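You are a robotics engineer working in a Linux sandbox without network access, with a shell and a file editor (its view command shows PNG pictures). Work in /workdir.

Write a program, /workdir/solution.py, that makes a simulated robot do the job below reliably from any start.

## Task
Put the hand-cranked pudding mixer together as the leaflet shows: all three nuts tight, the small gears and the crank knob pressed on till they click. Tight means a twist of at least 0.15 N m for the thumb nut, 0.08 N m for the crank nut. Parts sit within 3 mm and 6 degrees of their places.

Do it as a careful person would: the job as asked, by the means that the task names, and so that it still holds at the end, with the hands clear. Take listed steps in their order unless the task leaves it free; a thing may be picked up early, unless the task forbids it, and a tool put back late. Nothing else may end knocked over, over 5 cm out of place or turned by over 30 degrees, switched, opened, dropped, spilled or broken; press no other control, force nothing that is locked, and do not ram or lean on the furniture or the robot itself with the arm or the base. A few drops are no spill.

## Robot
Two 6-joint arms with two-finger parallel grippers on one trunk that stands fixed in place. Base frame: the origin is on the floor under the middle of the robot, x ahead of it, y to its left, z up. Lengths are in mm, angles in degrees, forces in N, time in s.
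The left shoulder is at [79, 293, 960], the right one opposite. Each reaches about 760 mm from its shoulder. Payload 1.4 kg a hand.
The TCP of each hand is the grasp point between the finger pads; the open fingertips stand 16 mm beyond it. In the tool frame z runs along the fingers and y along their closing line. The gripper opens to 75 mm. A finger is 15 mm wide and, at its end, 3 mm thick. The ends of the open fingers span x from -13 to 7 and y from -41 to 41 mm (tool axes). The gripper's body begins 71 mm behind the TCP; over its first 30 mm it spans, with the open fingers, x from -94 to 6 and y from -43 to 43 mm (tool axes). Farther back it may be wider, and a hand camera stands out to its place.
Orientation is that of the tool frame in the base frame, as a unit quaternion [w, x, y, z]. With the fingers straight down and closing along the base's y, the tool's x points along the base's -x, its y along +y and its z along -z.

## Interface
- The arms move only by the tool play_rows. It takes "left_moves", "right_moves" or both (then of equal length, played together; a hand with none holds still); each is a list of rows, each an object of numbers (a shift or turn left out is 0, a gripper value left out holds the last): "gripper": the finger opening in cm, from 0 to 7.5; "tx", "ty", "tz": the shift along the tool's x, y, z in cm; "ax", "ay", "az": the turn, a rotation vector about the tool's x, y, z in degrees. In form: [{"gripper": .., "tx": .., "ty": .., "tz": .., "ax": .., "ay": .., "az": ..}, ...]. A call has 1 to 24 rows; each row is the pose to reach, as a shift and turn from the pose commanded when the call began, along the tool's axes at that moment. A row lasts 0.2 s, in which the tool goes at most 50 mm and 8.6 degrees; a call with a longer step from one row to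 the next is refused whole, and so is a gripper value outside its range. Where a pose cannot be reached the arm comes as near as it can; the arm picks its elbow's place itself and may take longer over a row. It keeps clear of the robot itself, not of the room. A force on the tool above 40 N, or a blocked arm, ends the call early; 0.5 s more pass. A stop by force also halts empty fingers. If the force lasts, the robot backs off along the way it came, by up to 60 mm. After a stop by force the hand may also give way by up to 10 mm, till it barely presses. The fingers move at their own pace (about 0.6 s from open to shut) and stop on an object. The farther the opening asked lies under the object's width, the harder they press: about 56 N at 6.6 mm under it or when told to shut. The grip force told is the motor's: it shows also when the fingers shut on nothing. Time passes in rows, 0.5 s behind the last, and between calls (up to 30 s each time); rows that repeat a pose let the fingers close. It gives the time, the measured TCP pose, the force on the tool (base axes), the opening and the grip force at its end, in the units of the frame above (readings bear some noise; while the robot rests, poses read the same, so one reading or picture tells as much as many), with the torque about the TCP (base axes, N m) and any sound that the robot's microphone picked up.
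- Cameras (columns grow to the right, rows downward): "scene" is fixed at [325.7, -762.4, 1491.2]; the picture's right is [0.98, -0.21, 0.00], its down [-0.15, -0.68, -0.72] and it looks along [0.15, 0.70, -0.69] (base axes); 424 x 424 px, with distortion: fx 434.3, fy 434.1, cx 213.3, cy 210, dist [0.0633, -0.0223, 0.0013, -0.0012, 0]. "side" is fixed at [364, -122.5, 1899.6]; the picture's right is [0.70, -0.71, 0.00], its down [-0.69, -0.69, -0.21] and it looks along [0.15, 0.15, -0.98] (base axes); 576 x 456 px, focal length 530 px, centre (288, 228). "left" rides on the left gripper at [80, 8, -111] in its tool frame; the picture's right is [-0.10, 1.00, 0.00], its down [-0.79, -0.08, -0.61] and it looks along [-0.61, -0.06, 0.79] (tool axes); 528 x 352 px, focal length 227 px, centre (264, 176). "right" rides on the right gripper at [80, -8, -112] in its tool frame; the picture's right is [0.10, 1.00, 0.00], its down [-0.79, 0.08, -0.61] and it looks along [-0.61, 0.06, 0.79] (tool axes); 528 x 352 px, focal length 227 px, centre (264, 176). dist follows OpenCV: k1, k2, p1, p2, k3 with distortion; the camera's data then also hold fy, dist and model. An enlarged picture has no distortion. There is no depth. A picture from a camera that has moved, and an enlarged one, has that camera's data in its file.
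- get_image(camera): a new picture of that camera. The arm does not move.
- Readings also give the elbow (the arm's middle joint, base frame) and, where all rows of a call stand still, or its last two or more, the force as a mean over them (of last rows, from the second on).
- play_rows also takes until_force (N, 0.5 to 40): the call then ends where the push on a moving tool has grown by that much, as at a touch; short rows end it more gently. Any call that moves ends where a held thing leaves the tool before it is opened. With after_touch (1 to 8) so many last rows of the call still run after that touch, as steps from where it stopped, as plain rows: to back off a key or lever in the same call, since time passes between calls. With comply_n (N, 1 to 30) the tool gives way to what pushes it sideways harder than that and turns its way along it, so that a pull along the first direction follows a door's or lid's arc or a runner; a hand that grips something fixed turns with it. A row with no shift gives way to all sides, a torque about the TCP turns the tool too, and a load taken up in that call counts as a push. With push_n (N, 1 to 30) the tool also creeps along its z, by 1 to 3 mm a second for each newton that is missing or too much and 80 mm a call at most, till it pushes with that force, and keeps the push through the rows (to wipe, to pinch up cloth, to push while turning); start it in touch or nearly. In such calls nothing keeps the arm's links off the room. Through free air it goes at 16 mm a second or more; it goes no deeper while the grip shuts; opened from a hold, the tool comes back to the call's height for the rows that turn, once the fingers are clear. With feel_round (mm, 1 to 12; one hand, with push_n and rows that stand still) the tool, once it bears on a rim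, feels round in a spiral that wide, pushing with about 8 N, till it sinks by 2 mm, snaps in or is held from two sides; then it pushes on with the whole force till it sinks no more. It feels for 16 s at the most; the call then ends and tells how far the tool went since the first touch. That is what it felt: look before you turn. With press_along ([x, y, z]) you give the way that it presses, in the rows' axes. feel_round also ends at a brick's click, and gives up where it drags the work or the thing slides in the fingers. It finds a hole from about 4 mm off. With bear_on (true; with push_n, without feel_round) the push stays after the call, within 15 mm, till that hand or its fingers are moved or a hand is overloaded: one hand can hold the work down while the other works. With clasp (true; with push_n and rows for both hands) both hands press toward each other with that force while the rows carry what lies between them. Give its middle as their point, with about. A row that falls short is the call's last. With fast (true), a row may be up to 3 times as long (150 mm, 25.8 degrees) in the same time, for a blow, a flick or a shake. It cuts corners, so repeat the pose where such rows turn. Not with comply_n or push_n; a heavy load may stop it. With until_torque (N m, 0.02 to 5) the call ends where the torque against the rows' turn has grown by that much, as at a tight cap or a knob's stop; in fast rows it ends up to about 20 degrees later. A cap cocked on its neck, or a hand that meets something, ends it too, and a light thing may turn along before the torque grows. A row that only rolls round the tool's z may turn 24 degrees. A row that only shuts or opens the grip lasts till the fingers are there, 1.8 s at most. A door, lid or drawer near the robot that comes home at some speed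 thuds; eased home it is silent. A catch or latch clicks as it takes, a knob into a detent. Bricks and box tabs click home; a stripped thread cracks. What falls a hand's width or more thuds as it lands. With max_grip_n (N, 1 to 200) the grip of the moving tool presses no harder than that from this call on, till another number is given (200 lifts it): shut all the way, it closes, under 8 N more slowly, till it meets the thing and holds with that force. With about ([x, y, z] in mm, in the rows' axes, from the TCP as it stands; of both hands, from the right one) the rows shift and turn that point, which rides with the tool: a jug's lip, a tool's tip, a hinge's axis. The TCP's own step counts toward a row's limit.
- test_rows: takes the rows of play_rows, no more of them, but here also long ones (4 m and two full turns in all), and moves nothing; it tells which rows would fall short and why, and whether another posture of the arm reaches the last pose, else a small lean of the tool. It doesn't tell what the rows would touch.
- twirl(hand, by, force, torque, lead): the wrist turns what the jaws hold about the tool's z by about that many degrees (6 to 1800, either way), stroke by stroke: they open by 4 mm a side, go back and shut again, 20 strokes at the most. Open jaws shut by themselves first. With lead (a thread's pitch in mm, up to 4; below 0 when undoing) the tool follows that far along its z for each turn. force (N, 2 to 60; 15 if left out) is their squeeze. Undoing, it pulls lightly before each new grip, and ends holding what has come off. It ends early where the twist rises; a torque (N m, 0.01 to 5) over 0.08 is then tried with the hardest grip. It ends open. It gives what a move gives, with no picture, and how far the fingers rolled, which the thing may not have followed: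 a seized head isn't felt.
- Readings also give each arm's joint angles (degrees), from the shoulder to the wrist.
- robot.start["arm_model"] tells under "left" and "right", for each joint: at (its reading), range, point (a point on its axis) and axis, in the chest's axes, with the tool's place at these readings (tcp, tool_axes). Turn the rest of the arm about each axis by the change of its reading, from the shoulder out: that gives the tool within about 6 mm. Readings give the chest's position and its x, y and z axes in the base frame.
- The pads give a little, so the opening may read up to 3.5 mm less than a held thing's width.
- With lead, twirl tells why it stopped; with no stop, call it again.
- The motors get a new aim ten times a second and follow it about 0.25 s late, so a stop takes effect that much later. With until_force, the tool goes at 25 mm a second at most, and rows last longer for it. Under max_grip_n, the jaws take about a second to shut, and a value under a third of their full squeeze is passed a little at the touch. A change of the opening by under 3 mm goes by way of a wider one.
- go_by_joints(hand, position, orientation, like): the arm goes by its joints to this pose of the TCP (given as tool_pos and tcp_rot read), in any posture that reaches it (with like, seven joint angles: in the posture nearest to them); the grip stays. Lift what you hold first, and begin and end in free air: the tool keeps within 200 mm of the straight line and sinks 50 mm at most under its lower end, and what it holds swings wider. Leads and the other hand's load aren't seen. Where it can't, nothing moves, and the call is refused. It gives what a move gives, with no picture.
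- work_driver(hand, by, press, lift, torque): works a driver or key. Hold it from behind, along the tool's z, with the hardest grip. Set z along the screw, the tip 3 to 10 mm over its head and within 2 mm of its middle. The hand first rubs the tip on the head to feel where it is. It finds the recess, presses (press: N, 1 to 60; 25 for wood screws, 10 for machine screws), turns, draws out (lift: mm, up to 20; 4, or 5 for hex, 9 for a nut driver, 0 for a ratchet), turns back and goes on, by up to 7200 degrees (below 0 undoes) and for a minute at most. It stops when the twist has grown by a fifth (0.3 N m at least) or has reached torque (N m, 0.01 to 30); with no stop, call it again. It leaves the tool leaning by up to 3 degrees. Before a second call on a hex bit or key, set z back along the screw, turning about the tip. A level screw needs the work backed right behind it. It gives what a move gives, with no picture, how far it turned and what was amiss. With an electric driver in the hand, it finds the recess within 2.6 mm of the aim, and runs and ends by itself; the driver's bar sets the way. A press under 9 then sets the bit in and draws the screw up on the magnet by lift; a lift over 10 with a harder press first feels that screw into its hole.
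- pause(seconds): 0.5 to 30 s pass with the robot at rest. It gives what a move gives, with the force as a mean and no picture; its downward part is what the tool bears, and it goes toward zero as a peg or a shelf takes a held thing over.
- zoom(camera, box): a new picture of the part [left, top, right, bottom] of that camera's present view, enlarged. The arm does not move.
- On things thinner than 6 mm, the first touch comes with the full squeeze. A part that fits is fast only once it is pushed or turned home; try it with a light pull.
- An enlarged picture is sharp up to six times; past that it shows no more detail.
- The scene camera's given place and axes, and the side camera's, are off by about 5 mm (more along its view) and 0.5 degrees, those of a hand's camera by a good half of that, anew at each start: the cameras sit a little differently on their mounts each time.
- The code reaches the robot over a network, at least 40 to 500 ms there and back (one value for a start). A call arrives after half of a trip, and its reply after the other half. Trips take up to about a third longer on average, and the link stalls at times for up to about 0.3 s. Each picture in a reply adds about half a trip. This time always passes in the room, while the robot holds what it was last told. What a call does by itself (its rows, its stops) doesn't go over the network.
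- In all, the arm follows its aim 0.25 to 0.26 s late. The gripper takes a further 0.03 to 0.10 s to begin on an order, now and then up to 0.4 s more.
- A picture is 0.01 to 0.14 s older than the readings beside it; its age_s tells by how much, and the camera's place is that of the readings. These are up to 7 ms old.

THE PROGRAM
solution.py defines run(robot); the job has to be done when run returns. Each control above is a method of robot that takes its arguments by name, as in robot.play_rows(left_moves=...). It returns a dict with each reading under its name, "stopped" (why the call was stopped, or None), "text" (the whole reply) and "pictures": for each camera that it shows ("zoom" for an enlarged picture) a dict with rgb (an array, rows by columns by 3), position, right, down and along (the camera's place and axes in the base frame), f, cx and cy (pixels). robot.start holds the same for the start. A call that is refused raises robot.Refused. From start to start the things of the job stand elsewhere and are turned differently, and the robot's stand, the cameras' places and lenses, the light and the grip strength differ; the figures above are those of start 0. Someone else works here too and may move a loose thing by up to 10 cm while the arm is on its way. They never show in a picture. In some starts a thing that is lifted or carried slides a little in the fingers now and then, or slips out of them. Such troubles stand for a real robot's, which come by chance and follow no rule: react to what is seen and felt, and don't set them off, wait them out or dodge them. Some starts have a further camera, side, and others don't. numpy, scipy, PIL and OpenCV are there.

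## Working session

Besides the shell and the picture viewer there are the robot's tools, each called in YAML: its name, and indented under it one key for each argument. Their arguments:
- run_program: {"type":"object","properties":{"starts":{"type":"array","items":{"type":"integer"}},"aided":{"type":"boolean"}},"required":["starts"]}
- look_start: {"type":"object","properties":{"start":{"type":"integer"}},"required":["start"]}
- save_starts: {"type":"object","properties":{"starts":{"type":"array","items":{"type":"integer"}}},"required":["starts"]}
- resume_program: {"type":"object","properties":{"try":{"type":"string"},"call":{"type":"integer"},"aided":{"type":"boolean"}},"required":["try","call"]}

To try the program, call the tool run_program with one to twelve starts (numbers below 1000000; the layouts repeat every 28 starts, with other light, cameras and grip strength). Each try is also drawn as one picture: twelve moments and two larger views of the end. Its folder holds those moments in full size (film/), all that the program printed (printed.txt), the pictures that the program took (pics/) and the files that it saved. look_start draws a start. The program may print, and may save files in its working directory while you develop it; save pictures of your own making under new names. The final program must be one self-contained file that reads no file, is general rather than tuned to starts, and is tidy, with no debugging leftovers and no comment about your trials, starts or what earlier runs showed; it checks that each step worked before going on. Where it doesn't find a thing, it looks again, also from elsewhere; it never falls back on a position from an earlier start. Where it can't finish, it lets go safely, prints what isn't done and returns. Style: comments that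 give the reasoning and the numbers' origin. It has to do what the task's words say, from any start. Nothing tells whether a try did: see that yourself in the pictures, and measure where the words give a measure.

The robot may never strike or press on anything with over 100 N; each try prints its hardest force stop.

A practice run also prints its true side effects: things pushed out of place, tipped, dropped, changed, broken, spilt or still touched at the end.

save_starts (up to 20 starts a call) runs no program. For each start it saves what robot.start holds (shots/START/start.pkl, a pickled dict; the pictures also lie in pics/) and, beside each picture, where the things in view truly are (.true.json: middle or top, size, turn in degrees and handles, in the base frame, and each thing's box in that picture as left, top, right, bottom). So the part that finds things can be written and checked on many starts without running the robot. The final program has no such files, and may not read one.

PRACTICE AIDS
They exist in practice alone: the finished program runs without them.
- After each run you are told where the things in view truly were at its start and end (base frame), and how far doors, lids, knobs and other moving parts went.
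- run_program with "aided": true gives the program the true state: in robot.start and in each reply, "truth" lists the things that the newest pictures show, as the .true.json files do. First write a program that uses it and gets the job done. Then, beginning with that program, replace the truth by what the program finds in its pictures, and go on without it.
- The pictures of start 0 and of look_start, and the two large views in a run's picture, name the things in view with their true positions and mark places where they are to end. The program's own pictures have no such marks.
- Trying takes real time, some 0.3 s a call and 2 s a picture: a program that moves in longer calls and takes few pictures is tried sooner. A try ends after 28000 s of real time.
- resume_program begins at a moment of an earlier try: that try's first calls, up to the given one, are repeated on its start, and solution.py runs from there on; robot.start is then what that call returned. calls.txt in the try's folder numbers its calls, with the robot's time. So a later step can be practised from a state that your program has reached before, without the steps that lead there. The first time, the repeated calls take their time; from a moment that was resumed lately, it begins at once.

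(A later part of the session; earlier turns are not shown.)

```bash
cd /workdir; cat src/50_arm.py src/60_room.py
```

```text
# ======================================================================================
# An arm: where it truly is by its readings, its moves and its camera
# ======================================================================================

class Trouble(Exception):
    """A step did not go as it should."""


def between(A, B, pace):
    """Even steps from pose A to pose B, each of at most `pace` mm and 7.4 degrees: the 24 rows of
    a call then stay under half a turn."""
    step = gap(B, A)
    count = max(1, math.ceil(max(norm(step[:3]) / pace, norm(step[3:]) / 7.4)))
    return [nudged(A, step * (k + 1) / count) for k in range(count)]


class Arm:
    """Poses are true ones in the table's frame, unless they are called `read` or `aim`."""

    # What lies between readings and truth: shift (mm) and tilt of the arm's base, the joints'
    # offsets, their sag per N m of gravity, a turn of the tool (degrees). The first row is the
    # usual value on this type of arm, the second how much it varies.
    USUAL = np.array([0, 0, 0, 0, -0.8, 0, 0, 0, 0, 0, 0, 0, 0, 0.03, 0.02, 0.3, 0.85, 0, 0, 0, 0.0])
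    VARIES = np.array([12, 6, 5, 0.3, 0.35, 0.01, 0.7, 0.7, 1, 3, 2.5, 3.5, 0.01, 0.02, 0.08, 0.12, 0.3, 0.01,
                       0.15, 0.1, 0.01])
    PLAY = np.array([0.11, 0.05, 0.04, 0.04, 0.06, 0.06])       # slack in the joints, degrees

    def __init__(self, robot, name):
        self.robot, self.name = robot, name
        model, chest = robot.start["arm_model"][name], np.round(robot.start["chest position"])
        self.linkage = Linkage(chest + [*model["point"][0][:2], model["point"][1][2]])
        self.side = 1 if name == "left" else -1
        self.errors = self.USUAL.copy()
        self.take(robot.start)
        self.aim, self.lag, self.tries, self.adrift = self.read, np.zeros(6), 0, False
        self.told_mounts = [inv(self.read) @ camera_pose(robot.start["pictures"][name])]
        self.mount = self.told_mount = self.told_mounts[0]      # the camera in the tool's frame
        self.camera = View(robot.start["pictures"][name])
        self.held = self.hold = self.grip = None        # the thing in the fingers, its pose there, the Grip
        self.clicked = False

    def take(self, reply):
        w, x, y, z = reply[self.name + "_tcp_rot"]
        self.read = pose(reply[self.name + "_tool_pos"], Rotation.from_quat([x, y, z, w]).as_matrix())
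        self.opening = reply[self.name + "_grip_width"]
        self.force = np.array(reply[self.name + "_contact_force"], float)
        self.reply = reply

    def call(self, control, **arguments):
        try:
            self.take(getattr(self.robot, control)(**arguments))
        except self.robot.Refused as refusal:
            raise Trouble(f"the robot refused a move: {refusal}") from None
        self.clicked |= bool(re.search(r"heard.*(snap|click)", self.reply["text"]))
        return self.reply

    # ---- readings and truth ----

    def base_error(self):
        return nudged(pose(self.linkage.base), self.errors[:6]) @ pose(-self.linkage.base)

    def model(self, q, point=None):
        """The true pose at the joint readings q. Given a point that rides with the tool, also
        how it shifts and turns with each of the errors."""
        weight = self.linkage.weight(q)
        T, points, axes = self.linkage.chain(q + self.errors[6:12] + self.errors[12:18] * weight)
        B = self.base_error()
        T = B @ T @ pose(R=rot(self.errors[18:]))
        if point is None:
            return T
        points = np.r_[[B[:3] @ [*self.linkage.base, 1]] * 3, apply(B, points), [T[:3, 3]] * 3]
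        axes = np.r_[np.eye(3), axes @ B[:3, :3].T, T[:3, :3].T]
        turns = np.c_[np.radians(np.cross(axes, point - points)), axes].T
        return T, np.c_[np.eye(6)[:, :3], turns[:, :9], turns[:, 3:9] * weight, turns[:, 9:]]

    def truly(self, read):
        return self.model(self.linkage.joints(read, nearest=True))

    @property
    def T(self):
        return self.truly(self.read)

    def joints_for(self, T, spare=2.0):
        """The joint readings at which the tool is truly at T; None if it can't get there."""
        q = self.linkage.joints(inv(self.base_error()) @ T @ pose(R=rot(-self.errors[18:])), spare < 0)
        if q is None:
            return None
        read = q - self.errors[6:12] - self.errors[12:18] * self.linkage.weight(q)
        return read if min(self.linkage.spare(q), self.linkage.spare(read)) > spare else None

    def reading_for(self, T):
        q = self.joints_for(T, spare=0.0)
        if q is None:
            raise Trouble(f"the {self.name} arm can't reach {T[:3, 3].round()}")
        return self.linkage.chain(q)[0]

    # ---- moves ----

    def play(self, aims, opening=None, after=0, **options):
        """Play poses (as read) as rows, with that opening `after` so many of them. Returns why the
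        robot stopped early, if it did."""
        for first in range(0, len(aims), 24):
            rows = []
            for aim in aims[first:first + 24]:
                step = inv(self.aim) @ aim
                numbers = np.r_[step[:3, 3] / 10, rot_vector(step)].round(4).tolist()
                rows.append(dict(zip(("tx", "ty", "tz", "ax", "ay", "az"), numbers)))
                if opening is not None and first + len(rows) > after:
                    rows[-1]["gripper"] = float(opening) / 10
            reply = self.call("play_rows", **{self.name + "_moves": rows}, **options)
            stopped = reply["stopped"]
            if "as far as the arm can" in reply["text"] or norm(gap(aim, self.read)[:3]) > 45:
                stopped = stopped or "a row fell short"
            # After a stop, or when the robot has steered by itself, only the reading tells the aim.
            self.aim = aim
            if stopped or "push_n" in options:
                self.aim, self.lag, self.tries, self.adrift = self.read, np.zeros(6), 0, True
            if stopped:
                return stopped
        return None

    def settle(self):
        """In free air the tool rests on its aim, which a load at the last stop may have hidden."""
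        if self.adrift:
            self.aim, self.lag, self.tries, self.adrift = self.read, np.zeros(6), 0, False

    def line(self, aim, pace=30.0):
        """Rows from the present aim straight to another, `pace` mm or 7.4 degrees at a time."""
        return between(self.aim, aim, pace)

    def follow(self, legs, opening=None, paces=(25, 44, 25)):
        """Go along lists of joint readings, waiting a row after each so as not to cut the corner.
        The fingers move only once the first leg has taken them clear."""
        self.settle()
        aims, self.lag, self.tries, ends = [self.aim], np.zeros(6), 0, []
        for leg, pace in zip(legs, paces):
            poses = [self.linkage.chain(q)[0] for q in leg]
            if len(between(poses[0], poses[-1], 1.0)) > 1 or leg is legs[-1]:
                for T, after in zip(poses, poses[1:] + [None]):
                    if after is None or len(between(aims[-1], after, pace)) > 1:
                        aims += between(aims[-1], T, pace)
                aims.append(aims[-1])
            ends.append(len(aims) - 1)
        stopped = self.play(aims[1:], opening, ends[0])
        if stopped:
            raise Trouble(f"the {self.name} arm was stopped on its way: {stopped}")

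    def aim_for(self, T):
        return nudged(self.reading_for(T), -self.lag)

    def move(self, T, pace=30.0, opening=None, **options):
        return self.play(self.line(self.aim_for(T), pace), opening, **options)

    def approach(self, T, times=1, away=np.zeros(3)):
        """Come down on pose T from just above and aside.

        Friction and play leave the tool a few millimetres off its aim, but always by the same
        `lag`, give or take half a millimetre, when it comes the same way. So each try improves
        the mean of that lag, and the move may go on straight down without a swerve."""
        self.settle()
        aside = unit(np.cross(UP, T[:3, 3] - self.linkage.base))
        aside = away + (aside if aside @ away >= 0 else -aside)
        for _ in range(times):
            aim = self.aim_for(T)
            via = shifted(aim, 5 * UP + 2.5 * aside)
            stopped = self.play(self.line(via, 12) + [via, shifted(aim, 2.5 * UP), aim])
            if stopped:
                raise Trouble(f"the {self.name} arm was stopped: {stopped}")
            self.tries += 1
            self.lag = self.lag + (gap(self.read, aim) - self.lag) / min(self.tries, 4)

    def rest(self, seconds=0.5):
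        self.call("pause", seconds=seconds)

    # ---- the camera ----

    def cover(self):
        """What rides with the camera and hides its view."""
        back = inv(self.mount)
        hand = [(finger_shape(self.opening, edges=False), back)]
        return hand + ([(self.held.shape, back @ self.hold)] if self.held else [])

    def close_up(self, points, margin):
        """A view enlarged round the points, with `margin` mm to spare."""
        self.camera.T = self.T @ self.mount
        return self.picture(self.camera.frame(points, margin))

    def overview(self):
        """The upper half of the picture, which the fingers leave free, at twice the size."""
        width, height = (self.camera.size // 2).tolist()
        view, beside = (self.picture([left, 0, left + width, height]) for left in (0, width))
        view.rgb, view.size = np.hstack([view.rgb, beside.rgb]), view.size * [2, 1]
        return view

    def picture(self, box=None):
        if box is None:
            picture = self.robot.get_image(camera=self.name)["pictures"][self.name]
        else:
            picture = self.robot.zoom(camera=self.name, box=box)["pictures"]["zoom"]
        # The arm creeps after a move, and the picture's own data tell where to.
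        self.told_camera = camera_pose(picture)
        self.read = self.told_camera @ inv(self.told_mount)
        return View(picture, self.T @ self.mount, self.cover())

    def compare_mount(self):
        """Straight after a picture at rest: learn where the readings put the camera on the tool."""
        self.rest()
        self.told_mounts.append(inv(self.read) @ self.told_camera)
        steps = [gap(T, self.told_mounts[0]) for T in self.told_mounts]
        self.told_mount = nudged(self.told_mounts[0], np.median(steps, 0))

    def find_mount(self, views):
        """The camera sits some millimetres off its told place; the open fingers show by how much."""
        views = [view.moved(self.told_mount) for view in views]
        fingers, spread = finger_shape(self.opening), [3, 3, 3.5, 0.25, 0.25, 0.25]
        fits = [fit(views, fingers, pose([x, y, 0]), spread, reach=3, anchor=np.eye(4))
                for x in (-4, 0, 4) for y in (-4, 0, 4)]
        best = max(fits, key=lambda found: found.score)
        self.mount = inv(best.T) @ self.told_mount
        return best.score


def calibrate(arms, sightings, T):
    """Fit the arms' errors, and the pose T of one upright thing, to sightings of that thing.

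    A sighting is (arm, joint readings, the thing's pose in the camera's frame, its covariance
    there). Returns the thing's pose and how many standard deviations each sighting is off."""
    size = len(Arm.USUAL)
    weights = np.ones(len(sightings))
    for _ in range(6):
        H = np.diag(np.r_[np.tile(Arm.VARIES ** -2, len(arms)), 1e-4, 1e-4, 1e-4])
        b = H @ np.r_[np.concatenate([Arm.USUAL - arm.errors for arm in arms]), 0, 0, 0]
        misfits = []
        for (arm, q, seen, covariance), weight in zip(sightings, weights):
            tool, rates = arm.model(q, T[:3, 3])
            camera = tool @ arm.mount
            turn, slack = np.kron(np.eye(2), camera[:3, :3]), rates[:, 6:12] * Arm.PLAY
            info = np.linalg.inv(turn @ covariance @ turn.T + slack @ slack.T)
            J = np.zeros((6, len(b)))
            J[:, arms.index(arm) * size:][:, :size] = rates
            J[:, -3:] = -np.eye(6)[:, [0, 1, 5]]
            miss = gap(T, camera @ seen)
            H += weight * J.T @ info @ J
            b += weight * J.T @ info @ miss
            misfits.append(math.sqrt(miss @ info @ miss / 6))
        step = np.linalg.solve(H, b)
        for k, arm in enumerate(arms):
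            arm.errors = arm.errors + step[k * size:][:size]
        T = nudged(T, np.r_[step[-3:-1], 0, 0, 0, step[-1]])
        if norm(step) < 3:      # once it has closed in, let outliers count less
            weights = 1 / (1 + (np.array(misfits) / 2.5) ** 2)
    return T, misfits


# ======================================================================================
# Keeping clear: a height map of the table, and ways and viewpoints over it
# ======================================================================================

MARGIN = 14     # a moving hand keeps this far from things: it sags and cuts corners by up to 10 mm


class Relief:
    """Heights of the things on the table, over a `level` that holds wherever nothing is known."""

    CELL, CORNER, CELLS = 2.0, np.array([0, -1000]), np.array([500, 1000])

    def __init__(self, things=(), level=TABLE):
        self.heights = {0: np.full(self.CELLS, level, np.float32)}
        solids = [apply(thing.T, corners) for thing in things for corners in thing.shape.hulls]
        for corners in sorted(solids, key=lambda corners: corners[:, 2].max()):
            outline = cv2.convexHull(self.cells(corners)[:, ::-1].astype(np.int32))
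            cv2.fillConvexPoly(self.heights[0], outline, max(level, float(corners[:, 2].max())))

    def cells(self, points):
        return np.clip(np.round((points[..., :2] - self.CORNER) / self.CELL), 0, self.CELLS - 1).astype(int)

    def under(self, points, beside=0):
        """The greatest height within `beside` mm of each point."""
        if beside not in self.heights:
            width = 2 * round(beside / self.CELL) + 1
            disc = cv2.getStructuringElement(cv2.MORPH_ELLIPSE, (width, width))
            self.heights[beside] = cv2.dilate(self.heights[0], disc)
        cells = self.cells(points)
        return self.heights[beside][cells[..., 0], cells[..., 1]]

    def room(self, points, beside):
        """The least height of the points over what lies within `beside` mm of them."""
        return float((points[..., 2] - self.under(points, beside)).min())


def in_own_way(arm, points):
    """Whether a hand there comes too near the robot's stand, its trunk or the arm's own foot.

    The numbers bound the poses that test_rows turns down."""
    x, y, z = points.T
    foot = np.hypot(x - arm.linkage.base[0], y - arm.linkage.base[1]) < 95
    return bool((((z < 875) & (x < 205)) | foot | ((y * arm.side < 150) & (x < 130))).any())


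def body_of(arm, opening=None):
    """Points on the hand and what it holds, in the tool's frame."""
    points = hand_points(round(arm.opening if opening is None else opening), arm.side)
    return np.r_[points, apply(arm.hold, arm.held.kind.points)] if arm.held else points


def swing(a, b):
    """Joint readings from a to b, all joints moving evenly."""
    return list(np.linspace(a, b, math.ceil(np.abs(b - a).max() / 1.2) + 2))


def climb(arm, T, body, relief):
    """Joint readings along a way up from pose T, and the heights there. Straight up is always
    clear; where the arm's reach ends, the hand draws in or leans as far as there is room."""
    inward = unit((arm.linkage.base - T[:3, 3]) * [1, 1, 0])
    steps = [np.r_[rise * UP + way * shift * inward, way * lean * np.cross(UP, inward)]
             for rise, shift, lean in ((5, 2, 0), (5, 0, 1), (3, 4, 0), (3, 0, 2), (1, 5, 0), (1, 0, 2)) for way in (1, -1)]
    path, heights = [arm.joints_for(T, spare=-90)], [T[2, 3]]
    while heights[-1] < TABLE + 400 and len(path) < 120:
        options = []
        for cost, step in enumerate([np.r_[6 * UP, 0, 0, 0]] + steps):
            if options and min(options)[0] <= cost:
                break
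            q, points = arm.joints_for(nudged(T, step), spare=0.0), apply(nudged(T, step), body)
            if q is not None and (not cost or relief.room(points, 6) > 4 and not in_own_way(arm, points)):
                options.append((cost + 3 * max(6 - arm.linkage.spare(q), 0), cost, q, step))
        if not options:
            break
        _, _, q, step = min(options)
        T = nudged(T, step)
        path.append(q)
        heights.append(T[2, 3])
    return path, heights


def way_to(arm, T, relief, least, opening=None):
    """Three legs of joint readings that lead to pose T: up, across and down. The hand crosses as low
    as the margin allows, but above the height `least`."""
    arm.reading_for(T)
    body = body_of(arm, max(arm.opening, opening or 0))
    ends = [climb(arm, end, body, relief) for end in (arm.T, T)]

    def is_clear(path):
        # On a short way the arm has no time to stray.
        margin = MARGIN if np.abs(path[0] - path[-1]).max() > 3 else 4
        for k, q in enumerate(path[::3] + path[-1:]):
            points = apply(arm.model(q), body)
            if relief.room(points, margin) < margin or points[:, 2].min() < least or k and in_own_way(arm, points):
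                return False
        return True

    # Where the even swing is not clear, a stop halfway helps: with the elbow opened, or anywhere.
    detours = [np.zeros(6), np.array([0, 12, -25, 8, 0, 0]), *np.random.default_rng(0).normal(0, 16, (60, 6))]
    low, high = sorted([arm.T[2, 3], T[2, 3]])
    for detour in detours:
        for height in [0, *np.arange(low + 25, high, 30)] + [high + more for more in (0, 20, 45, 80, 120, 180, 250)]:
            up, down = (path[:np.searchsorted(heights, height) + 1] for path, heights in ends)
            halfway = (up[-1] + down[-1]) / 2 + detour
            across = swing(up[-1], halfway) + swing(halfway, down[-1])
            if arm.linkage.spare(halfway) > 0 and is_clear([up[-1], down[-1]]) and is_clear(across):
                return up, across, down[::-1]
    raise Trouble(f"the {arm.name} arm has no clear way to {T[:3, 3].round()}")


def viewpoints(arm, point, distances, relief, furthest):
    """Clear poses, as (pose, joints, turn, tilt), whose camera sees the point past the fingertips.

    No part of the hand goes beyond x = `furthest`, behind which the leaflet stands."""
    out = point - arm.linkage.base
    body, found = body_of(arm), []
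    for distance in distances:
        # The fingers hide the lower half of the picture; this ray is the middle of the upper half.
        seen = arm.mount[:3, 3] + distance * np.array([-0.34, 0, 0.94])
        for turn in (0, -25, 25, -50, 50, -75, 75, -100, 100):
            for tilt in (0, -15, 15, 30, 45):
                R = facing(math.degrees(math.atan2(out[1], out[0])) + turn, tilt)
                T = pose(point - R @ seen, R)
                q = arm.joints_for(T, spare=6.0)
                # Nearer than 220 mm to the trunk, or far across it, the other arm would be in the way.
                if q is not None and T[0, 3] > 220 and -75 < q[0] * arm.side < 80:
                    points = apply(T, body)
                    if relief.room(points, MARGIN) > MARGIN and points[:, 0].max() < furthest and not in_own_way(arm, points):
                        found.append((T, q, turn, tilt))
    return found
```

```bash
cd /workdir; cat src/65_plan.py src/68_detect.py
```

```text
# ======================================================================================
# Planning: which hand takes a part how, so that it can also put it where it belongs
# ======================================================================================

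class Grip:
    """A way to hold a part. hold: its pose in the tool's frame; gape: the opening next to it."""

    def __init__(self, kind, handle, turn, tilt, spare=14.0):
        point, self.width, _ = kind.handles[handle]
        self.kind, self.handle, self.tilt, self.gape = kind, handle, tilt, min(self.width + spare, 75.0)
        self.cost = abs(tilt) / 12 + 2.5 * (handle > 0) + 2 * (spare < 14)
        # A fingertip is a wedge whose end spans x = -4 to 6 at z = 15 to 16. The handle's upright
        # line leaves by that end, and one of these corners is the lowest point.
        R = facing(turn, tilt)
        tip = np.array([1 + 2.5 * math.sin(math.radians(tilt)), 0, 15])
        drop = -((np.array([[5.8, 0, 16], [-3, 0, 16]]) - tip) @ R[2]).min()
        self.hold = inv(pose(point + drop * UP - R @ tip, R))
        # How high over its grip the hand waits: clear of a low part, and round a tall one's tip.
        self.rise = min(kind.height - point[2] + 14, 30.0)

    def holds(self, opening):
        """Whether the fingers have shut on the handle; their pads give by up to 3.5 mm."""
        return self.width - 4.5 < opening < self.width + 2


@functools.lru_cache(None)
def grips_of(kind, makeshift):
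    """The grips in which the hand is clear of the part itself and of the table. The more it is
    tilted, the farther it reaches, and the lower its camera hangs."""
    tilts = (0, 10, 20, 30, 38, 45, 50, 53, 56, 60, 65, 70)
    tilts += (-10, -20, -30, -35, -40, -45) if kind.lean else (-12, -24) if makeshift else ()
    if makeshift:
        grips = [Grip(kind, handle, turn + more, tilt, 7.0) for handle, (_, _, turns) in enumerate(kind.handles)
                 for turn in turns for more in ((0, 7.5) if turns is ANY else (0,)) for tilt in tilts]
    else:
        grips = [Grip(kind, 0, turn, tilt) for turn in kind.handles[0][2] for tilt in tilts]
    thing = Thing(kind, upright([500, 0, TABLE]))
    relief = Relief([thing])
    return [grip for grip in grips
            if relief.room(apply(thing.T @ inv(grip.hold), hand_points(round(grip.width + 16), 1)), 0) > 1]


def hover_over(arm, T, rise):
    """Where the hand waits and looks before it goes to pose T round a part: `rise` mm higher,
    and drawn back along the fingers if it must be."""
    for back in (0.0, 0.5, 1.0):
        way = (1 - back) * UP - back * T[:3, 2]
        hover = shifted(T, rise * way / way[2])
        if arm.joints_for(shifted(hover, 6 * UP)) is not None:
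            return hover
    return None


def strain(arm, T, opening, relief):
    """How awkward a pose of the hand is: 0 if not at all, None if it is out of the question."""
    q = arm.joints_for(T, spare=2.5)
    if q is None or not -80 < q[0] * arm.side < 85:
        return None
    hand = hand_points(round(opening), arm.side)
    points, tips = apply(T, hand), hand[:, 2] > -25
    if relief.room(points[tips], 0) < 1 or relief.room(points[~tips], 6) < 3 or in_own_way(arm, points):
        return None
    cramped = sum(relief.room(points[tips], beside) < 1 or relief.room(points[~tips], 2 * beside + 4) < 7
                  for beside in (2, 4, 8))
    return 1.2 * cramped + max(0, 12 - arm.linkage.spare(q)) / 4 + abs(q[5]) / 200


def is_trapped(arm, T, grip, relief):
    """Whether the hand at pose T can't rise straight up far enough to be clear of the things round it."""
    points = apply(T, np.r_[hand_points(round(grip.width), arm.side), apply(grip.hold, grip.kind.rim)])
    return arm.joints_for(shifted(T, max(MARGIN - relief.room(points, 30), 0) * UP)) is None


def hidden_share(arm, T, grip, relief):
    """The share of the part that other things hide from the camera of a hand at pose T."""
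    rim, handle = grip.kind.rim, np.array(grip.kind.handles[grip.handle][0])
    points = apply(T @ grip.hold, np.r_[rim, (rim + handle * [1, 1, 0]) / 2] + (handle[2] + 3) * UP)
    sights = points + (apply(T, arm.mount[:3, 3]) - points) * np.linspace(0.1, 0.9, 33)[:, None, None]
    return float((sights[..., 2] < relief.under(sights)).any(0).mean())


class Move:
    """An arm takes a part in a grip and brings it to the pose `goal`."""

    def __init__(self, cost, arm, grip, goal=None):
        self.cost, self.arm, self.grip, self.goal = cost, arm, grip, goal


def takings(arms, kind, T, relief, makeshift=False):
    """The ways to take a part that stands at T, best first; the relief is that of all else."""
    found = []
    for arm in arms:
        for grip in grips_of(kind, makeshift):
            tool = T @ inv(grip.hold)
            cost = strain(arm, tool, grip.gape, relief)
            if cost is not None:
                hover = hover_over(arm, tool, grip.rise)
                waiting = None if hover is None else strain(arm, hover, grip.gape, relief)
                if waiting is not None:
                    cost = max(cost, waiting) + 5 * is_trapped(arm, tool, grip, relief) + 6 * hidden_share(arm, tool, grip, relief)
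                    found.append(Move(cost + grip.cost, arm, grip))
    return sorted(found, key=lambda move: move.cost)


def bringing(takes, goals, rise, relief):
    """The best of those ways that also brings the part down on one of the goals from `rise` mm above."""
    best, tried = None, set()
    for take in takes:
        if best and best.cost <= take.cost:
            break
        if take.grip.kind.spins is ANY:       # then all headings of the hand come to the same
            if (take.arm, take.grip.tilt) in tried:
                continue
            tried.add((take.arm, take.grip.tilt))
        for goal in goals:
            tool = goal @ inv(take.grip.hold)
            cost = strain(take.arm, tool, take.grip.gape, relief)
            above = None if cost is None else take.arm.joints_for(shifted(tool, rise * UP))
            if above is not None:
                # A part may come to lie 2 degrees askew in the fingers, which takes 8 mm more reach.
                cost += take.cost + max(0, 10 - take.arm.linkage.spare(above)) / 1.5
                cost += 8 * hidden_share(take.arm, tool, take.grip, relief)
                if not best or cost < best.cost:
                    best = Move(cost, take.arm, take.grip, goal)
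    return best


def tipped_poses(grip, lean):
    """The poses, on the floor at the origin, to which a hand can tip a fallen part so that it leans by that much."""
    kind, found = grip.kind, []
    for way in (1, -1):
        tilt = grip.tilt + way * (kind.lean - lean)
        T = pose(R=facing(0, tilt)) @ grip.hold
        if -65 < tilt < 75 and abs(lean_of(T @ kind.stance) - lean) < 2:
            found.append(shifted(T, -apply(T, kind.shape.corners)[:, 2].min() * UP))
    return found


def spun(seats, spins):
    return [seat @ upright([0, 0, 0], spin) for seat in seats for spin in spins]


def reach_of(arms, point):
    """The arm that is nearest to a point, and its distance as seen from above."""
    return min(((norm((point - arm.linkage.base)[:2]), arm) for arm in arms), key=lambda pair: pair[0])[::-1]


def rim_grips():
    """Poses of the tool, in the bowl's frame, with a finger on either side of its wall.

    The wall leans out by 12 degrees, and its middle is at radius 90 where the fingertips come."""
    return [upright([0, 0, 0], round_by) @ pose([90, 0, 73], rot([0, 11.9, 0]) @ facing(flip, tilt)) @ pose([-1, 0, -15])
            for round_by in range(0, 360, 15) if 40 < round_by % 180 < 140 for flip in (90, -90) for tilt in (0, 15)]


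def slide_poses(A, B):
    step = gap(B, A)
    count = math.ceil(max(norm(step[:3]) / 15, abs(step[5]) / 7, 1))
    return [nudged(A, step * k / count) for k in range(count + 1)]


def footprint(T):
    """Outline of the room that the mixer needs at pose T, for a hand to get at what stands next to it."""
    points = np.concatenate([ring(118)] + [ring(48, at=(way * STUD, 0)) for way in (-1, 1)])
    return apply(T, at_height(points, 0))[:, :2]


def swept_by(poses, things):
    """Those of the things that the bowl would touch, or come to stand too near to, on its slide.
    Low things only meet its foot, and not if it moves away from them."""
    middles = np.array([T[:2, 3] for T in poses])
    ears = np.array([apply(T, [way * STUD, 0, 0])[:2] for T in poses for way in (-1, 1)])
    found = []
    for thing in things:
        points = apply(thing.T, thing.kind.rim)[:, None, :2]
        from_middle, from_ears = (lengths(points - these).min(0) for these in (middles, ears))
        near = from_middle[1:].min() < min(97 if thing.kind.handles else 88, from_middle[0])
        if thing.kind.handles:
            near |= from_middle[-1] < 112 or from_ears[-2:].min() < 42
            near |= thing.kind.height > 60 and (from_middle.min() < 108 or from_ears.min() < 38)
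        if near:
            found.append(thing)
    return found


# ======================================================================================
# Where in some views a kind of thing may stand
# ======================================================================================

@functools.lru_cache(None)
def usual_outline(kind, azimuth, slant):
    """The edges, about the kind's middle, that show from a camera's usual distance in that direction.

    Their weights are dealt into columns by the way they run in the picture: a mere line then
    agrees with one column only."""
    R = rot([0, 0, azimuth]) @ rot([0, slant, 0])
    eye = kind.middle + 330 * R @ UP
    points, tangents, weights = kind.shape.edges(eye)
    shown = np.flatnonzero(~kind.shape.hides(eye, points))
    ways = np.round(np.arctan2(tangents @ R[:, 1], tangents @ R[:, 0]) / (math.pi / 4)) % 4
    columns = [shown[ways[shown] == way] for way in range(4)]
    columns = [some for some in columns if weights[some].sum() > 0.09 * weights[shown].sum()]
    rows = [some[np.linspace(0, len(some) - 1, 64 // len(columns)).astype(int)] for some in columns]
    dealt = np.kron(np.eye(len(rows)), np.ones((len(rows[0]), 1)))
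    rows = np.concatenate(rows)
    return [part.astype(np.float32) for part in (points[rows] - kind.middle, tangents[rows], dealt * weights[rows, None])]


def standing_out(view, middles, kind):
    """How much (0 to 1) a squat part there would differ in colour from all round it, the same way."""
    scales = view.f / view.local(middles)[:, 2]
    pixels, rays = view.pixels(middles)[:, None], scales[:, None, None] * ring(1, 12)
    inner, outer = (sample(view.blurred(2.5), pixels + radius * rays) + 12
                    for radius in (0.55 * kind.extent, math.hypot(kind.extent, kind.height / 2) + 5))
    steps = np.log(inner / outer)
    steps -= 0.6 * brightness(steps)[..., None]     # shadows alter the brightness, and hardly the hue
    alike = np.sort(np.einsum("ijk,ik->ij", steps, unit(np.einsum("ijk->ik", steps))), 1)[:, 2].clip(0)
    return alike / (alike + 0.25)


class Chart:
    """How well a kind's outline agrees with some views, at upright poses all over an area (x0, x1, y0, y1)."""

    def __init__(self, kind, area, floors):
        self.kind, self.step = kind, 10.0 if kind is TRAY else float(np.clip(kind.extent / 8, 2.5, 6.5))
        turns = math.ceil(math.radians(kind.period) * kind.extent / self.step / 1.5) if kind.period > 60 else 1
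        self.yaws = np.arange(turns) * kind.period / turns
        grid = np.meshgrid(np.arange(*area[:2], self.step), np.arange(*area[2:], self.step), [0.0], indexing="ij")
        self.places = np.stack(grid, -1).reshape(-1, 3)
        self.places[:, 2] = floors.under(self.places)
        self.total = np.zeros((turns, *grid[0].shape[:2]), np.float32)
        self.count = np.zeros(len(self.places))

    def add(self, view):
        """Take in a view in which the known things are blotted out."""
        kind, middles = self.kind, self.places + self.kind.height / 2 * UP
        sights = unit(view.eye - middles)
        near = np.flatnonzero((sights[:, 2] > 0.47) & (sights @ view.T[:3, 2] < -0.5))
        free = np.zeros(len(near))
        for aside in at_height(ring(0.6 * kind.extent, 5), 0):
            u, v = view.pixels(middles[near] + aside).T
            inside = (u >= 0) & (u < view.size[0]) & (v >= 0) & (v < view.size[1])
            free[inside] += view.free[v[inside].astype(int), u[inside].astype(int)] / 5
        shown = near[free > (0.5 if kind.extent < 60 else 0.3)]
        # Places that are seen from nearly the same direction share one outline.
        azimuths = np.round(np.degrees(np.arctan2(sights[shown, 1], sights[shown, 0])) / 20).astype(int) % 18
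        groups = azimuths + 18 * np.round(np.degrees(np.arccos(sights[shown, 2])) / 12).astype(int)
        scores = np.zeros((len(self.yaws), len(middles)), np.float32)
        for group in np.unique(groups).tolist():
            members = shown[groups == group]
            poses = np.tile(np.eye(4), (len(members), 1, 1))
            poses[:, :3, 3] = self.places[members]
            for k, yaw in enumerate(self.yaws):
                poses[:, :3, :3] = rot([0, 0, yaw])
                edges = usual_outline(kind, round(group - yaw / 20) % 18 * 20, group // 18 * 12)
                scores[k, members] = np.exp(np.log(np.maximum(view.agreement(edges, poses, 0.6 * self.step), 0.02)).mean(1))
        if kind.period <= 60 and len(shown):
            scores[0, shown] += 0.5 * standing_out(view, middles[shown], kind)
        # The views disagree by some millimetres, so each may have its best place a little aside.
        square = np.ones((2 * round(3.5 / self.step) + 1,) * 2, np.uint8)
        for total, layer in zip(self.total, scores.reshape(self.total.shape)):
            total += cv2.dilate(layer, square)
        self.count += cv2.dilate(scores[0].reshape(self.total.shape[1:]), square).ravel() > 0

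    def guesses(self, count):
        """Things at the best poses. A tray is nearly square, and the ends of a part on its side are much
        alike, so these are also tried the other way round."""
        total = self.total.reshape(len(self.yaws), -1)
        poses = np.tile(np.eye(4), (len(self.places), 1, 1))
        poses[:, :3, 3] = self.places
        poses[:, :3, :3] = np.array([rot([0, 0, yaw]) for yaw in self.yaws])[total.argmax(0)]
        best = peaks(poses, total.max(0) / (self.count + 0.7), count, max(12.0, 0.15 * self.kind.extent))
        spins = (0, 90) if self.kind is TRAY else (0, 180) if 0 < self.kind.lean < 135 else (0,)
        return [Thing(self.kind, T @ pose(-self.kind.middle)) for T in spun([T for T, _ in best], spins)]


def propped(thing, relief):
    """The same thing where it would come to rest on what is under it: on the plane that is lowest at its middle."""
    middle, points = apply(thing.T, thing.kind.middle), apply(thing.T, thing.kind.points)
    rows = np.c_[(points - middle)[:, :2], np.ones(len(points))]
    *slope, rise = linprog([0, 0, 1], -rows, points[:, 2] - relief.under(points), bounds=[(-0.4, 0.4)] * 2 + [(None, None)]).x
    step = np.r_[rise * UP, np.degrees(np.arctan([slope[1], -slope[0], 0]))]
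    return Thing(thing.kind, nudged(thing.T @ pose(thing.kind.middle), step) @ pose(-thing.kind.middle))


def weakest_side(views, thing):
    """How well the views bear out that one of a large thing's four sides which they bear out least.
    Straight edges are all about, and two or three of them may well happen to fit."""
    sums, half = np.zeros((2, 4)), np.abs(thing.kind.rim - thing.kind.middle).max(0)[:2]
    for view in views:
        points, tangents, weights = view.outline(thing.shape, thing.T)
        x, y = ((points - thing.kind.middle)[:, :2] / half).T
        dealt = np.c_[x > 0.7, x < -0.7, y > 0.7, y < -0.7] * weights[:, None]
        if len(points) >= 8:
            sums += dealt.sum(0) * np.r_[view.agreement((points, tangents, dealt), thing.T[None], 2.5, 2000), np.ones((1, 4))]
    return float(((sums[0] + 0.5) / (sums[1] + 5)).min())


def table_bounds(views, things):
    """The box (low corner, high corner) that is known to be table. The robot stands square to it.

    Its edges at the front and the sides are the first strong lines beyond all that stands on it."""
    middles = np.array([apply(thing.T, thing.kind.middle) for thing in things])
    bounds = np.array([middles.min(0), middles.max(0)])[:, :2]
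    known, steps = [(thing.shape, thing.T) for thing in things], np.arange(4, 400, 2.0)
    for side, axis in ((0, 0), (0, 1), (1, 1)):
        out, along = np.eye(3)[axis] * (2 * side - 1), np.eye(3)[1 - axis]
        points = np.linspace(*bounds[:, 1 - axis], 120)[:, None] * along + bounds[side, axis] * abs(out) + TABLE * UP
        poses = np.array([pose(step * out) for step in steps])
        scores = sum(view.without(known).agreement((points, np.tile(along, (120, 1)), np.ones(120)), poses, 2) for view in views)
        debug("EDGE", side, axis, round(scores.max(), 2), bounds[side, axis] + out[axis] * steps[np.argmax(scores > 0.8 * scores.max())], np.sort(scores[np.abs(steps - steps[scores.argmax()]) > 15])[-1].round(2))
        if scores.max() > 0.5:
            bounds[side, axis] += out[axis] * steps[np.argmax(scores > 0.8 * scores.max())]
    return bounds


def overlap(a, b):
    """Whether two things can't both be there. Anything may stand on a tray."""
    if (a.kind is TRAY) != (b.kind is TRAY) or norm((a.T - b.T)[:2, 3]) > 400:
        return False
    outlines = [apply(thing.T, thing.kind.rim)[:, :2].astype(np.float32) for thing in (a, b)]
    outlines = [cv2.convexHull(outline) for outline in outlines]
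    return cv2.intersectConvexConvex(*outlines)[0] > 0.25 * min(map(cv2.contourArea, outlines))
```

```bash
cd /workdir; cat src/70_sight.py
```

```text
# ======================================================================================
# Finding the things
# ======================================================================================

class Lookout:
    """Knows where the things are, by looking at them."""

    def __init__(self, robot):
        self.robot = robot
        self.arms = [Arm(robot, "left"), Arm(robot, "right")]
        self.things, self.bowl = [], None
        self.mounted = []       # the parts that are on the bowl, and go where it goes
        self.middle = None      # where the bowl first stood
        self.table = None       # the corners of the stretch that is known to be table
        self.furthest = 700.0   # the leaflet stands behind this x
        self.last_seen = None   # where the part that went missing was
        self.lost = set()       # the kinds of which that has happened
        self.must_search = True
        self.busy = None        # the arm that is not parked

    def relief(self, but=(), level=TABLE):
        return Relief([thing for thing in self.things if thing not in but], level)

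    def unknown_level(self):
        """What has not been found may stand anywhere, and on a tray: this is how high it reaches."""
        return TABLE + max([kind.height + 8 for kind in self.missing() if kind.handles], default=0)

    def loose(self):
        return [thing for thing in self.things if thing.kind.handles and thing not in self.mounted]

    def go(self, arm, T, opening=None):
        for other in self.arms:
            if other is not arm:
                self.park(other)
        self.busy = arm
        # Loose things may have been moved unseen, so on a long way an empty hand clears them all.
        tallest = max([thing.kind.height + 10 for thing in self.loose()], default=0)
        far = norm((T - arm.T)[:2, 3]) > 50
        least = max(TABLE + tallest * (far and not arm.held), self.unknown_level() + 12)
        arm.follow(way_to(arm, T, self.relief([arm.held]), least, opening), opening)

    def park(self, arm):
        """Out to the side and high up, clear of the other arm and of the cameras' view."""
        T = pose(arm.linkage.base + [150, 190 * arm.side, 30], facing(50 * arm.side))
        if norm(arm.T[:3, 3] - T[:3, 3]) > 60:
            arm.follow(way_to(arm, T, self.relief([arm.held]), self.unknown_level() + 12))

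    def bowl_guesses(self, views):
        """Likely places of the bowl: green patches with its round outline."""
        poses = poses_at(np.arange(250, 850, 6), np.arange(-600, 600, 6), [TABLE], [0])
        scores = np.zeros(len(poses))
        for view in views:
            points, tangents, weights = view.outline(self.bowl.shape, upright([550, 0, TABLE]))
            wall = np.abs(np.hypot(points[:, 0], points[:, 1]) - 84) < 12
            red, green, blue = view.blurred(1.5).transpose(2, 0, 1) + 10
            mint = ((green > 1.08 * red) & (green > blue)).astype(np.float32)
            mint = cv2.GaussianBlur(mint, (0, 0), 40 * view.scale([550, 0, TABLE]))
            share = sample(mint, view.pixels(poses[:, :3, 3] + 55 * UP))
            outline = view.agreement((points[wall], tangents[wall], weights[wall]), poses, 4, 80)
            scores = np.maximum(scores, (outline + 0.5 * share) * view.shows(poses[:, :3, 3] + 55 * UP))
        return [T for T, _ in peaks(poses, scores, 3, 80)]

    def sight_bowl(self, view, yaw_known):
        """Fit the bowl in a view whose direction may be 9 degrees off."""
        shape, fits = self.bowl.shape, []
        yaws = [0] if yaw_known else range(0, 180, 10)
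        swings = np.array([view.T @ pose(R=rot([x, y, 0])) @ inv(view.T)
                           for x in np.arange(-9, 9.1, 0.6) for y in np.arange(-9, 9.1, 0.6)])
        for yaw in yaws:
            T = self.bowl.T @ upright([0, 0, 0], yaw)
            scores = view.agreement(view.outline(shape, T), swings @ T, 2.5)
            fits += [(score, T) for T, score in peaks(swings @ T, scores, 2, 4)]
        fits = [fit([view], shape, T, [20, 20, 20, 4, 4, 6], reach=reach)
                for _, T in sorted(fits, key=lambda pair: -pair[0])[:4] for reach in (4, 9)]
        best = max(fits, key=lambda found: found.score)
        # The rim's two edges are 3.7 mm apart, and a fit can take one for the other.
        tries = [fit([view], shape, shifted(best.T, 3 * way * axis), [20, 20, 20, 4, 4, 6], reach=2)
                 for axis in view.T[:3, :3].T for way in (-1, 1)]
        return max(tries + [best], key=lambda found: found.score)

    def learn_arms(self):
        """Find the bowl, and learn the arms' errors by seeing it from postures that differ a lot."""
        for arm in self.arms:
            self.park(arm)
        fixed = [View(self.robot.get_image(camera=name)["pictures"][name])
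                 for name in ("scene", "side") if name in self.robot.start["pictures"]]
        self.bowl = Thing(BOWL, upright([550, 0, TABLE]))
        guesses, sightings = self.bowl_guesses(fixed), []
        self.bowl.T = guesses.pop(0)
        for arm in sorted(self.arms, key=lambda arm: norm(arm.linkage.base - self.bowl.T[:3, 3])):
            used, pictures, seen = [], [], 0
            while seen < 6:
                if len(used) > 14:
                    raise Trouble(f"the {arm.name} hand's camera does not find the bowl")
                middle = self.bowl.T[:3, 3] + 50 * UP
                options = viewpoints(arm, middle, (300, 380), self.relief(level=self.unknown_level()), middle[0] + 100)
                if used:
                    T, q, _, _ = max(options, key=lambda o: min(norm((o[1] - q) * [2, 1, 1, 1, 1, 0.5]) for q in used))
                else:
                    T, q, _, _ = min(options, key=lambda o: abs(o[2]) + abs(o[3] - 15))
                used.append(q)
                self.go(arm, T, 75)
                view = arm.picture()
                pictures.append(view)
                found = self.sight_bowl(view, bool(sightings))
                if found.score > 0.45:
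                    close = arm.close_up(apply(found.T, self.bowl.shape.corners), 6)
                    arm.compare_mount()
                    found = fit([close], self.bowl.shape, close.T @ inv(view.T) @ found.T, [10, 10, 10, 3, 3, 3])
                    view = close
                debug("cal", arm.name, q.round(), round(found.score, 2), found.T[:3, 3].round(1))
                if found.score < 0.55:
                    if not sightings and guesses:
                        self.bowl.T, used = guesses.pop(0), []
                    continue
                if not sightings:
                    self.bowl.T = upright([*found.T[:2, 3], TABLE], yaw_of(found.T))
                turn = np.kron(np.eye(2), view.T[:3, :3])
                # Neighbouring edge samples err alike, so a fit is less sure than its sum says.
                covariance = 9 * np.linalg.inv(turn.T @ found.info @ turn + 0.01 * np.eye(6))
                q = arm.linkage.joints(view.told @ inv(arm.told_mount), nearest=True)
                sightings.append((arm, q, inv(view.T) @ found.T, covariance))
                seen += 1
                if seen in (1, 6):
                    score = arm.find_mount(pictures)
                    debug("mount", round(score, 2), gap(arm.mount, arm.told_mount).round(2))
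                self.bowl.T, misfits = calibrate(self.arms, sightings, self.bowl.T)
            debug(arm.errors.round(2), np.round(misfits, 1), self.bowl.T[:3, 3].round(1))
        self.things.append(self.bowl)
        self.middle = self.bowl.T[:3, 3]
        self.furthest = self.middle[0] + 100

    # ---- the table ----

    def missing(self):
        return [kind for kind in (BOWL, TRAY, TUBE) + PARTS
                if sum(thing.kind.part is kind for thing in self.things) < kind.count]

    def lose(self, thing):
        """The thing is not where it was thought to be."""
        self.things = [other for other in self.things if other is not thing]
        self.mounted = [other for other in self.mounted if other is not thing]
        self.last_seen, self.must_search = apply(thing.T, thing.kind.middle), True
        self.lost.add(thing.kind.part)

    def look_from_above(self, point, turn=0.0, distances=(300, 360, 430), arm=None):
        """Bring a hand's camera over a point, turned about so from the arm. Returns the arm, if it can."""
        arm = arm or reach_of(self.arms, point)[0]
        options = viewpoints(arm, point, distances, self.relief([arm.held], self.unknown_level()), self.furthest)
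        if not options:
            return None
        self.go(arm, min(options, key=lambda option: abs(option[2] - turn) + 3 * abs(option[3])
                         + norm((option[0] @ arm.mount)[:3, 3] - point))[0])
        return arm

    def confirm(self, views, guesses):
        """Fit the guessed things in each of the views that show them. Returns their scores: halfway
        between the mean and the best of the views, since something not yet known may hide them in some."""
        fits = [[] for _ in guesses]
        for view in views:
            for thing, found in zip(guesses, fits):
                kind = thing.kind
                outline = apply(thing.T, kind.rim + kind.height / 2 * UP)
                middle = outline.mean(0)
                if unit(view.eye - middle)[2] > 0.45 and view.frames(outline).any() and \
                        view.shows(outline, self.blockers(view, middle)).mean() > (0.6 if kind.extent < 60 else 0.35):
                    found.append((self.search(view, thing, max(7.0, kind.extent / 10), 45 if kind.period <= 90 else 12), view))
        scores = []
        for thing, found in zip(guesses, fits):
            best = max([best for best, _ in found] + [Fit(thing.T)], key=lambda best: best.score)
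            scores.append((best.score + sum(best.score for best, _ in found) / (len(found) + 0.2)) / 2)
            large = thing.kind.extent > 60 and scores[-1] > 0.35
            if large:       # one view may show no more of it than a straight edge
                best = fit([view for _, view in found], thing.shape, best.T, [8, 8, 1, 0.3, 0.3, 3], reach=4)
            thing.T = best.T if lean_of(thing.T) > 2.5 else upright([*best.T[:2, 3], thing.T[2, 3]], yaw_of(best.T))
            if large:
                scores[-1] = (scores[-1] + min(weakest_side(views, thing), 0.7)) / 2
        return scores

    def guesses(self, kinds, views, area, count):
        """The likeliest things of those kinds in an area, so many of each."""
        floors = Relief([thing for thing in self.things if thing.kind is TRAY])
        charts = [Chart(kind, area, floors) for kind in kinds]
        for view in views if charts else ():
            view = view.without([(thing.shape, thing.T) for thing in self.things])
            for chart in charts:
                chart.add(view)
        return [thing for chart in charts for thing in chart.guesses(count)]

    def ranked(self, views, guesses):
        return sorted(zip(self.confirm(views, guesses), guesses), key=lambda pair: -pair[0])

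    def recognise(self, views, area, sure):
        """Add the things not yet found that the views show. The large ones go first: they give the
        height at which the small ones stand, and their edges are then no longer taken for others."""
        for kinds, count in (((TRAY,), 14), ((LID, COVER, BRIDGE), 14), (PARTS + (TUBE,), 20)):
            kinds = [kind for kind in self.missing() if kind in kinds and kind not in self.lost]
            for score, thing in self.ranked(views, self.guesses(kinds, views, area, count)):
                if score > 0.35 and not any(overlap(thing, other) for other in self.things):
                    debug("  seen", thing.kind.name, round(score, 2), thing.T[:3, 3].round(), round(yaw_of(thing.T)), "" if thing.kind in self.missing() else "SPARE")
                if score > sure and thing.kind in self.missing() and not any(overlap(thing, other) for other in self.things):
                    self.things.append(thing)

    def lying_anyhow(self, part, views, area, count):
        """Ranked guesses at a lost part, which may have fallen over or lean on something."""
        guesses, relief = self.guesses(stances(part), views, area, count), self.relief()
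        leaning = [propped(thing, relief) for thing in guesses if thing.kind is part]
        guesses = [thing for thing in guesses if not any(overlap(thing, other) for other in self.things)]
        ranked = self.ranked(views, guesses + [thing for thing in leaning if lean_of(thing.T) > 2.5])
        for score, thing in ranked[:5]:
            debug("  lying", part.name, thing.kind.lean, round(score, 2), apply(thing.T, thing.kind.middle).round(), round(yaw_of(thing.T)), round(lean_of(thing.T)))
        return ranked

    def examine(self, part, point):
        """Close looks from two sides tell whether a lost part is near that point, and how it lies."""
        views = []
        for turn in (-50, 50):
            arm = self.look_from_above(point, turn, (220, 280, 360))
            views += [arm.close_up([point], max(part.extent, part.height / 2) + 35)] if arm else []
        for score, thing in self.lying_anyhow(part, views, (point[:2, None] + [-35, 35]).ravel(), 3)[:1]:
            if score > 0.5:
                self.things.append(thing)
                debug("EXAMINED", part.name, thing.kind.lean, round(score, 2), truth_of(self, thing))
                return True
        return False

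    def recover(self, part, views, area):
        """Examine the three likeliest places of a lost part."""
        points = []
        for score, thing in self.lying_anyhow(part, views, area, 8):
            point = apply(thing.T, thing.kind.middle)
            if score > 0.3 and len(points) < 3 and all(norm(point - other) > 30 for other in points):
                points.append(point)
        any(self.examine(part, point) for point in points)

    def find_missing(self):
        """Look round where a part was last seen, then all over the table, then again from other sides."""
        # The table is 1.2 m wide, with the bowl near its middle; no hand reaches beyond x = 800.
        table = [np.array([x, self.middle[1] + y, TABLE]) for k, y in enumerate((400, 190, -20, -230, -440))
                 for x in (370, 480, 590, 700)[::1 if k % 2 else -1]]
        area = [230, 800, self.middle[1] - 660, self.middle[1] + 640]
        rounds = [([point + [0, aside, 0] for point in table], turn, area, sure)
                  for aside, turn, sure in ((0, 0, 0.5), (90, 50, 0.47), (-70, -50, 0.42))]
        if self.last_seen is not None:
            x, y, _ = self.last_seen
            near = [np.array([x + 75 * k, y, TABLE]) for k in (-1, 0, 1)]
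            rounds[:0] = [(near, turn, [x - 170, x + 170, y - 170, y + 170], 0.55) for turn in (0, 50)]
        views = []
        for points, turn, area, sure in rounds:
            if not any(kind.handles for kind in self.missing()):
                break
            for point in points:
                arm = self.look_from_above(point, turn)
                views += [arm.overview()] if arm else []
            self.recognise(views, area, sure)
            for part in self.missing():
                if part in self.lost:
                    self.recover(part, views, area)
            if self.table is None:
                self.table = table_bounds(views, self.things)
        self.last_seen, self.must_search = None, False

    # ---- close looks ----

    def blockers(self, view, point, but=()):
        """The (shape, pose) of the things that may stand between the camera and a point."""
        found, sight = [], (point - view.eye)[:2]
        for thing in self.things:
            if thing not in but and not any(thing is arm.held for arm in self.arms):
                offset = (thing.T[:3, 3] - view.eye)[:2]
                nearest = sight * np.clip(offset @ sight / (sight @ sight), 0, 1)
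                if norm(offset - nearest) < np.abs(thing.shape.corners[:, :2]).max() + 70:
                    found.append((thing.shape, thing.T))
        return found

    def search(self, view, thing, radius, swing=12.0, but=()):
        """The best fit of a standing thing within `radius` mm and `swing` degrees of its pose."""
        x, y, z = thing.T[:3, 3]
        blockers = self.blockers(view, thing.T[:3, 3], [thing, *but])
        extent = np.abs(thing.shape.corners[:, :2]).max()
        swing, step = min(swing, thing.kind.period / 2), max(1.0, radius / 12)
        steps = np.arange(-radius, radius + 0.1, step)
        yaws = np.linspace(-swing, swing, 2 * math.ceil(math.radians(swing) * extent / step / 1.5) + 1)
        T = settled(thing.T)
        poses = poses_at(x + steps, y + steps, [z], yaws) @ pose(R=T[:3, :3])
        scores = view.agreement(view.outline(thing.shape, T, blockers), poses, 0.7 * step)
        spread = [4, 4, *((3, 2, 2) if lean_of(T) > 2.5 else (1.2, 0.4, 0.4)), 6 if thing.kind.period else 0.01]
        fits = [fit([view], thing.shape, T, spread, blockers, reach=1.5 * step) for T, _ in peaks(poses, scores, 2, 3)]
        return max(fits + [Fit(thing.T)], key=lambda found: found.score)

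    def look_at(self, arm, thing, radius=7.0):
        """A close look at a standing thing from where the hand is."""
        view = arm.close_up(apply(thing.T, thing.shape.corners), radius + 2)
        found = self.search(view, thing, radius)
        debug("look", thing.kind.name, round(found.score, 2), gap(found.T, thing.T))
        if found.score > 0.45:
            thing.T = found.T if lean_of(thing.T) > 2.5 else levelled(found.T)
        return found.score > 0.45

    def mixer(self):
        """The bowl with what is firm on it, as one thing."""
        mixer = Thing(BOWL, self.bowl.T)
        mixer.shape = Group([(thing.shape, inv(self.bowl.T) @ thing.T) for thing in self.firm()])
        return mixer

    def firm(self):
        """The beaters wobble, the small gears turn, and so does a nut until it is tight."""
        return [self.bowl] + [thing for thing in self.mounted
                              if thing.tight or thing.kind not in (BEATER, SMALL_GEAR, THUMB_NUT, CRANK_NUT)]

    def shift_mixer(self, T):
        for thing in self.mounted:
            thing.T = T @ inv(self.bowl.T) @ thing.T
        self.bowl.T = T

    def sight_mixer(self, views, searches=(0, 12)):
        """Fit the mixer where it is thought to be (0), or else at its best place within so many mm."""
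        mixer, members = self.mixer(), self.firm()
        blockers = self.blockers(views[0], mixer.T[:3, 3], members)
        for radius in searches:
            # Its foot grips the table alike all round, so it turns by about a degree for each mm that it slides.
            T = self.search(views[0], mixer, radius, min(radius + 3, 90), members).T if radius else mixer.T
            # The bare bowl shows its turn by the ears alone; while they are hidden, the last value stands.
            ears = apply(T, [[x, y, 89] for x in (-124, 124) for y in (-17, 17)])
            shows_turn = views[0].shows(ears, blockers).any() or any(thing.kind is BRIDGE for thing in members)
            level = upright([*T[:2, 3], TABLE], yaw_of(T if shows_turn else mixer.T))
            # It stands level on the table, give or take the arm's own 2 mm and 0.6 degrees. Those are
            # taken five times finer, since neighbouring edge samples err alike and so count too much.
            found = fit(views, mixer.shape, T, [4, 4, 0.4, 0.12, 0.12, 2 if shows_turn else 0.01], blockers, 4, level)
            debug("mixer", radius, round(found.score, 2), gap(found.T, self.bowl.T), found.T[2, 3].round(1), shows_turn)
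            if found.score > 0.4 and abs(found.T[2, 3] - TABLE) < 8 and lean_of(found.T) < 3:
                self.shift_mixer(found.T)
                return True
        return False

    def find_mixer(self):
        """Look at the mixer from above, and search for it if it has moved. Returns the arm that looks."""
        for turn, distance in ((0, 340), (50, 380), (-50, 380), (0, 260)):
            arm = self.look_from_above(self.bowl.T[:3, 3] + 80 * UP, turn, (distance, distance - 50),
                                       self.busy if self.busy.held else None)
            if arm:
                view = arm.close_up(apply(self.bowl.T, self.bowl.shape.corners), 15)
                if self.sight_mixer([view], [12]) or self.sight_mixer([arm.picture()], [120]):
                    return arm
        raise Trouble("the bowl is not to be found")

    def sight_held(self, arm, view):
        """Measure how the part lies in the fingers. It can only slide and turn in the plane between them."""
        tool, shape = view.T @ inv(arm.mount), arm.held.shape
        blockers = [(other, inv(tool) @ T) for other, T in self.blockers(view, tool[:3, 3])]
        blockers.append((finger_shape(arm.opening + 1.6, edges=False), np.eye(4)))
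        view, spread = view.moved(arm.mount), [1, 1, 1, 2, 2, 2]
        best = fit([view], shape, arm.hold, spread, blockers)
        pads, poses = pose([0, 0, 10]), []
        for turn in np.arange(-32, 33, 4):
            turned = pads @ pose(R=rot([0, turn, 0])) @ inv(pads) @ arm.hold
            poses.append(poses_at(np.arange(-12, 13, 2), [0], np.arange(-10, 21, 2), [0]) @ turned)
        poses = np.concatenate(poses)
        scores = view.agreement(view.outline(shape, arm.hold, blockers), poses, 1.2)
        for T, _ in peaks(poses, scores, 3, 3):
            slid = fit([view], shape, T, [3, 1, 3, 2, 4, 4], blockers, 3)
            slid = fit([view], shape, slid.T, spread, blockers)
            # A fit can gain by hiding the edges that speak against it, so it must also show as many.
            if slid.score > max(best.score + 0.08, 0.45) and slid.score * slid.seen > best.score * best.seen:
                best = slid
        debug("held", round(best.score, 2), gap(best.T, arm.hold), arm.opening)
        if best.score > 0.4:
            arm.hold = best.T
        return best.score > 0.25
```

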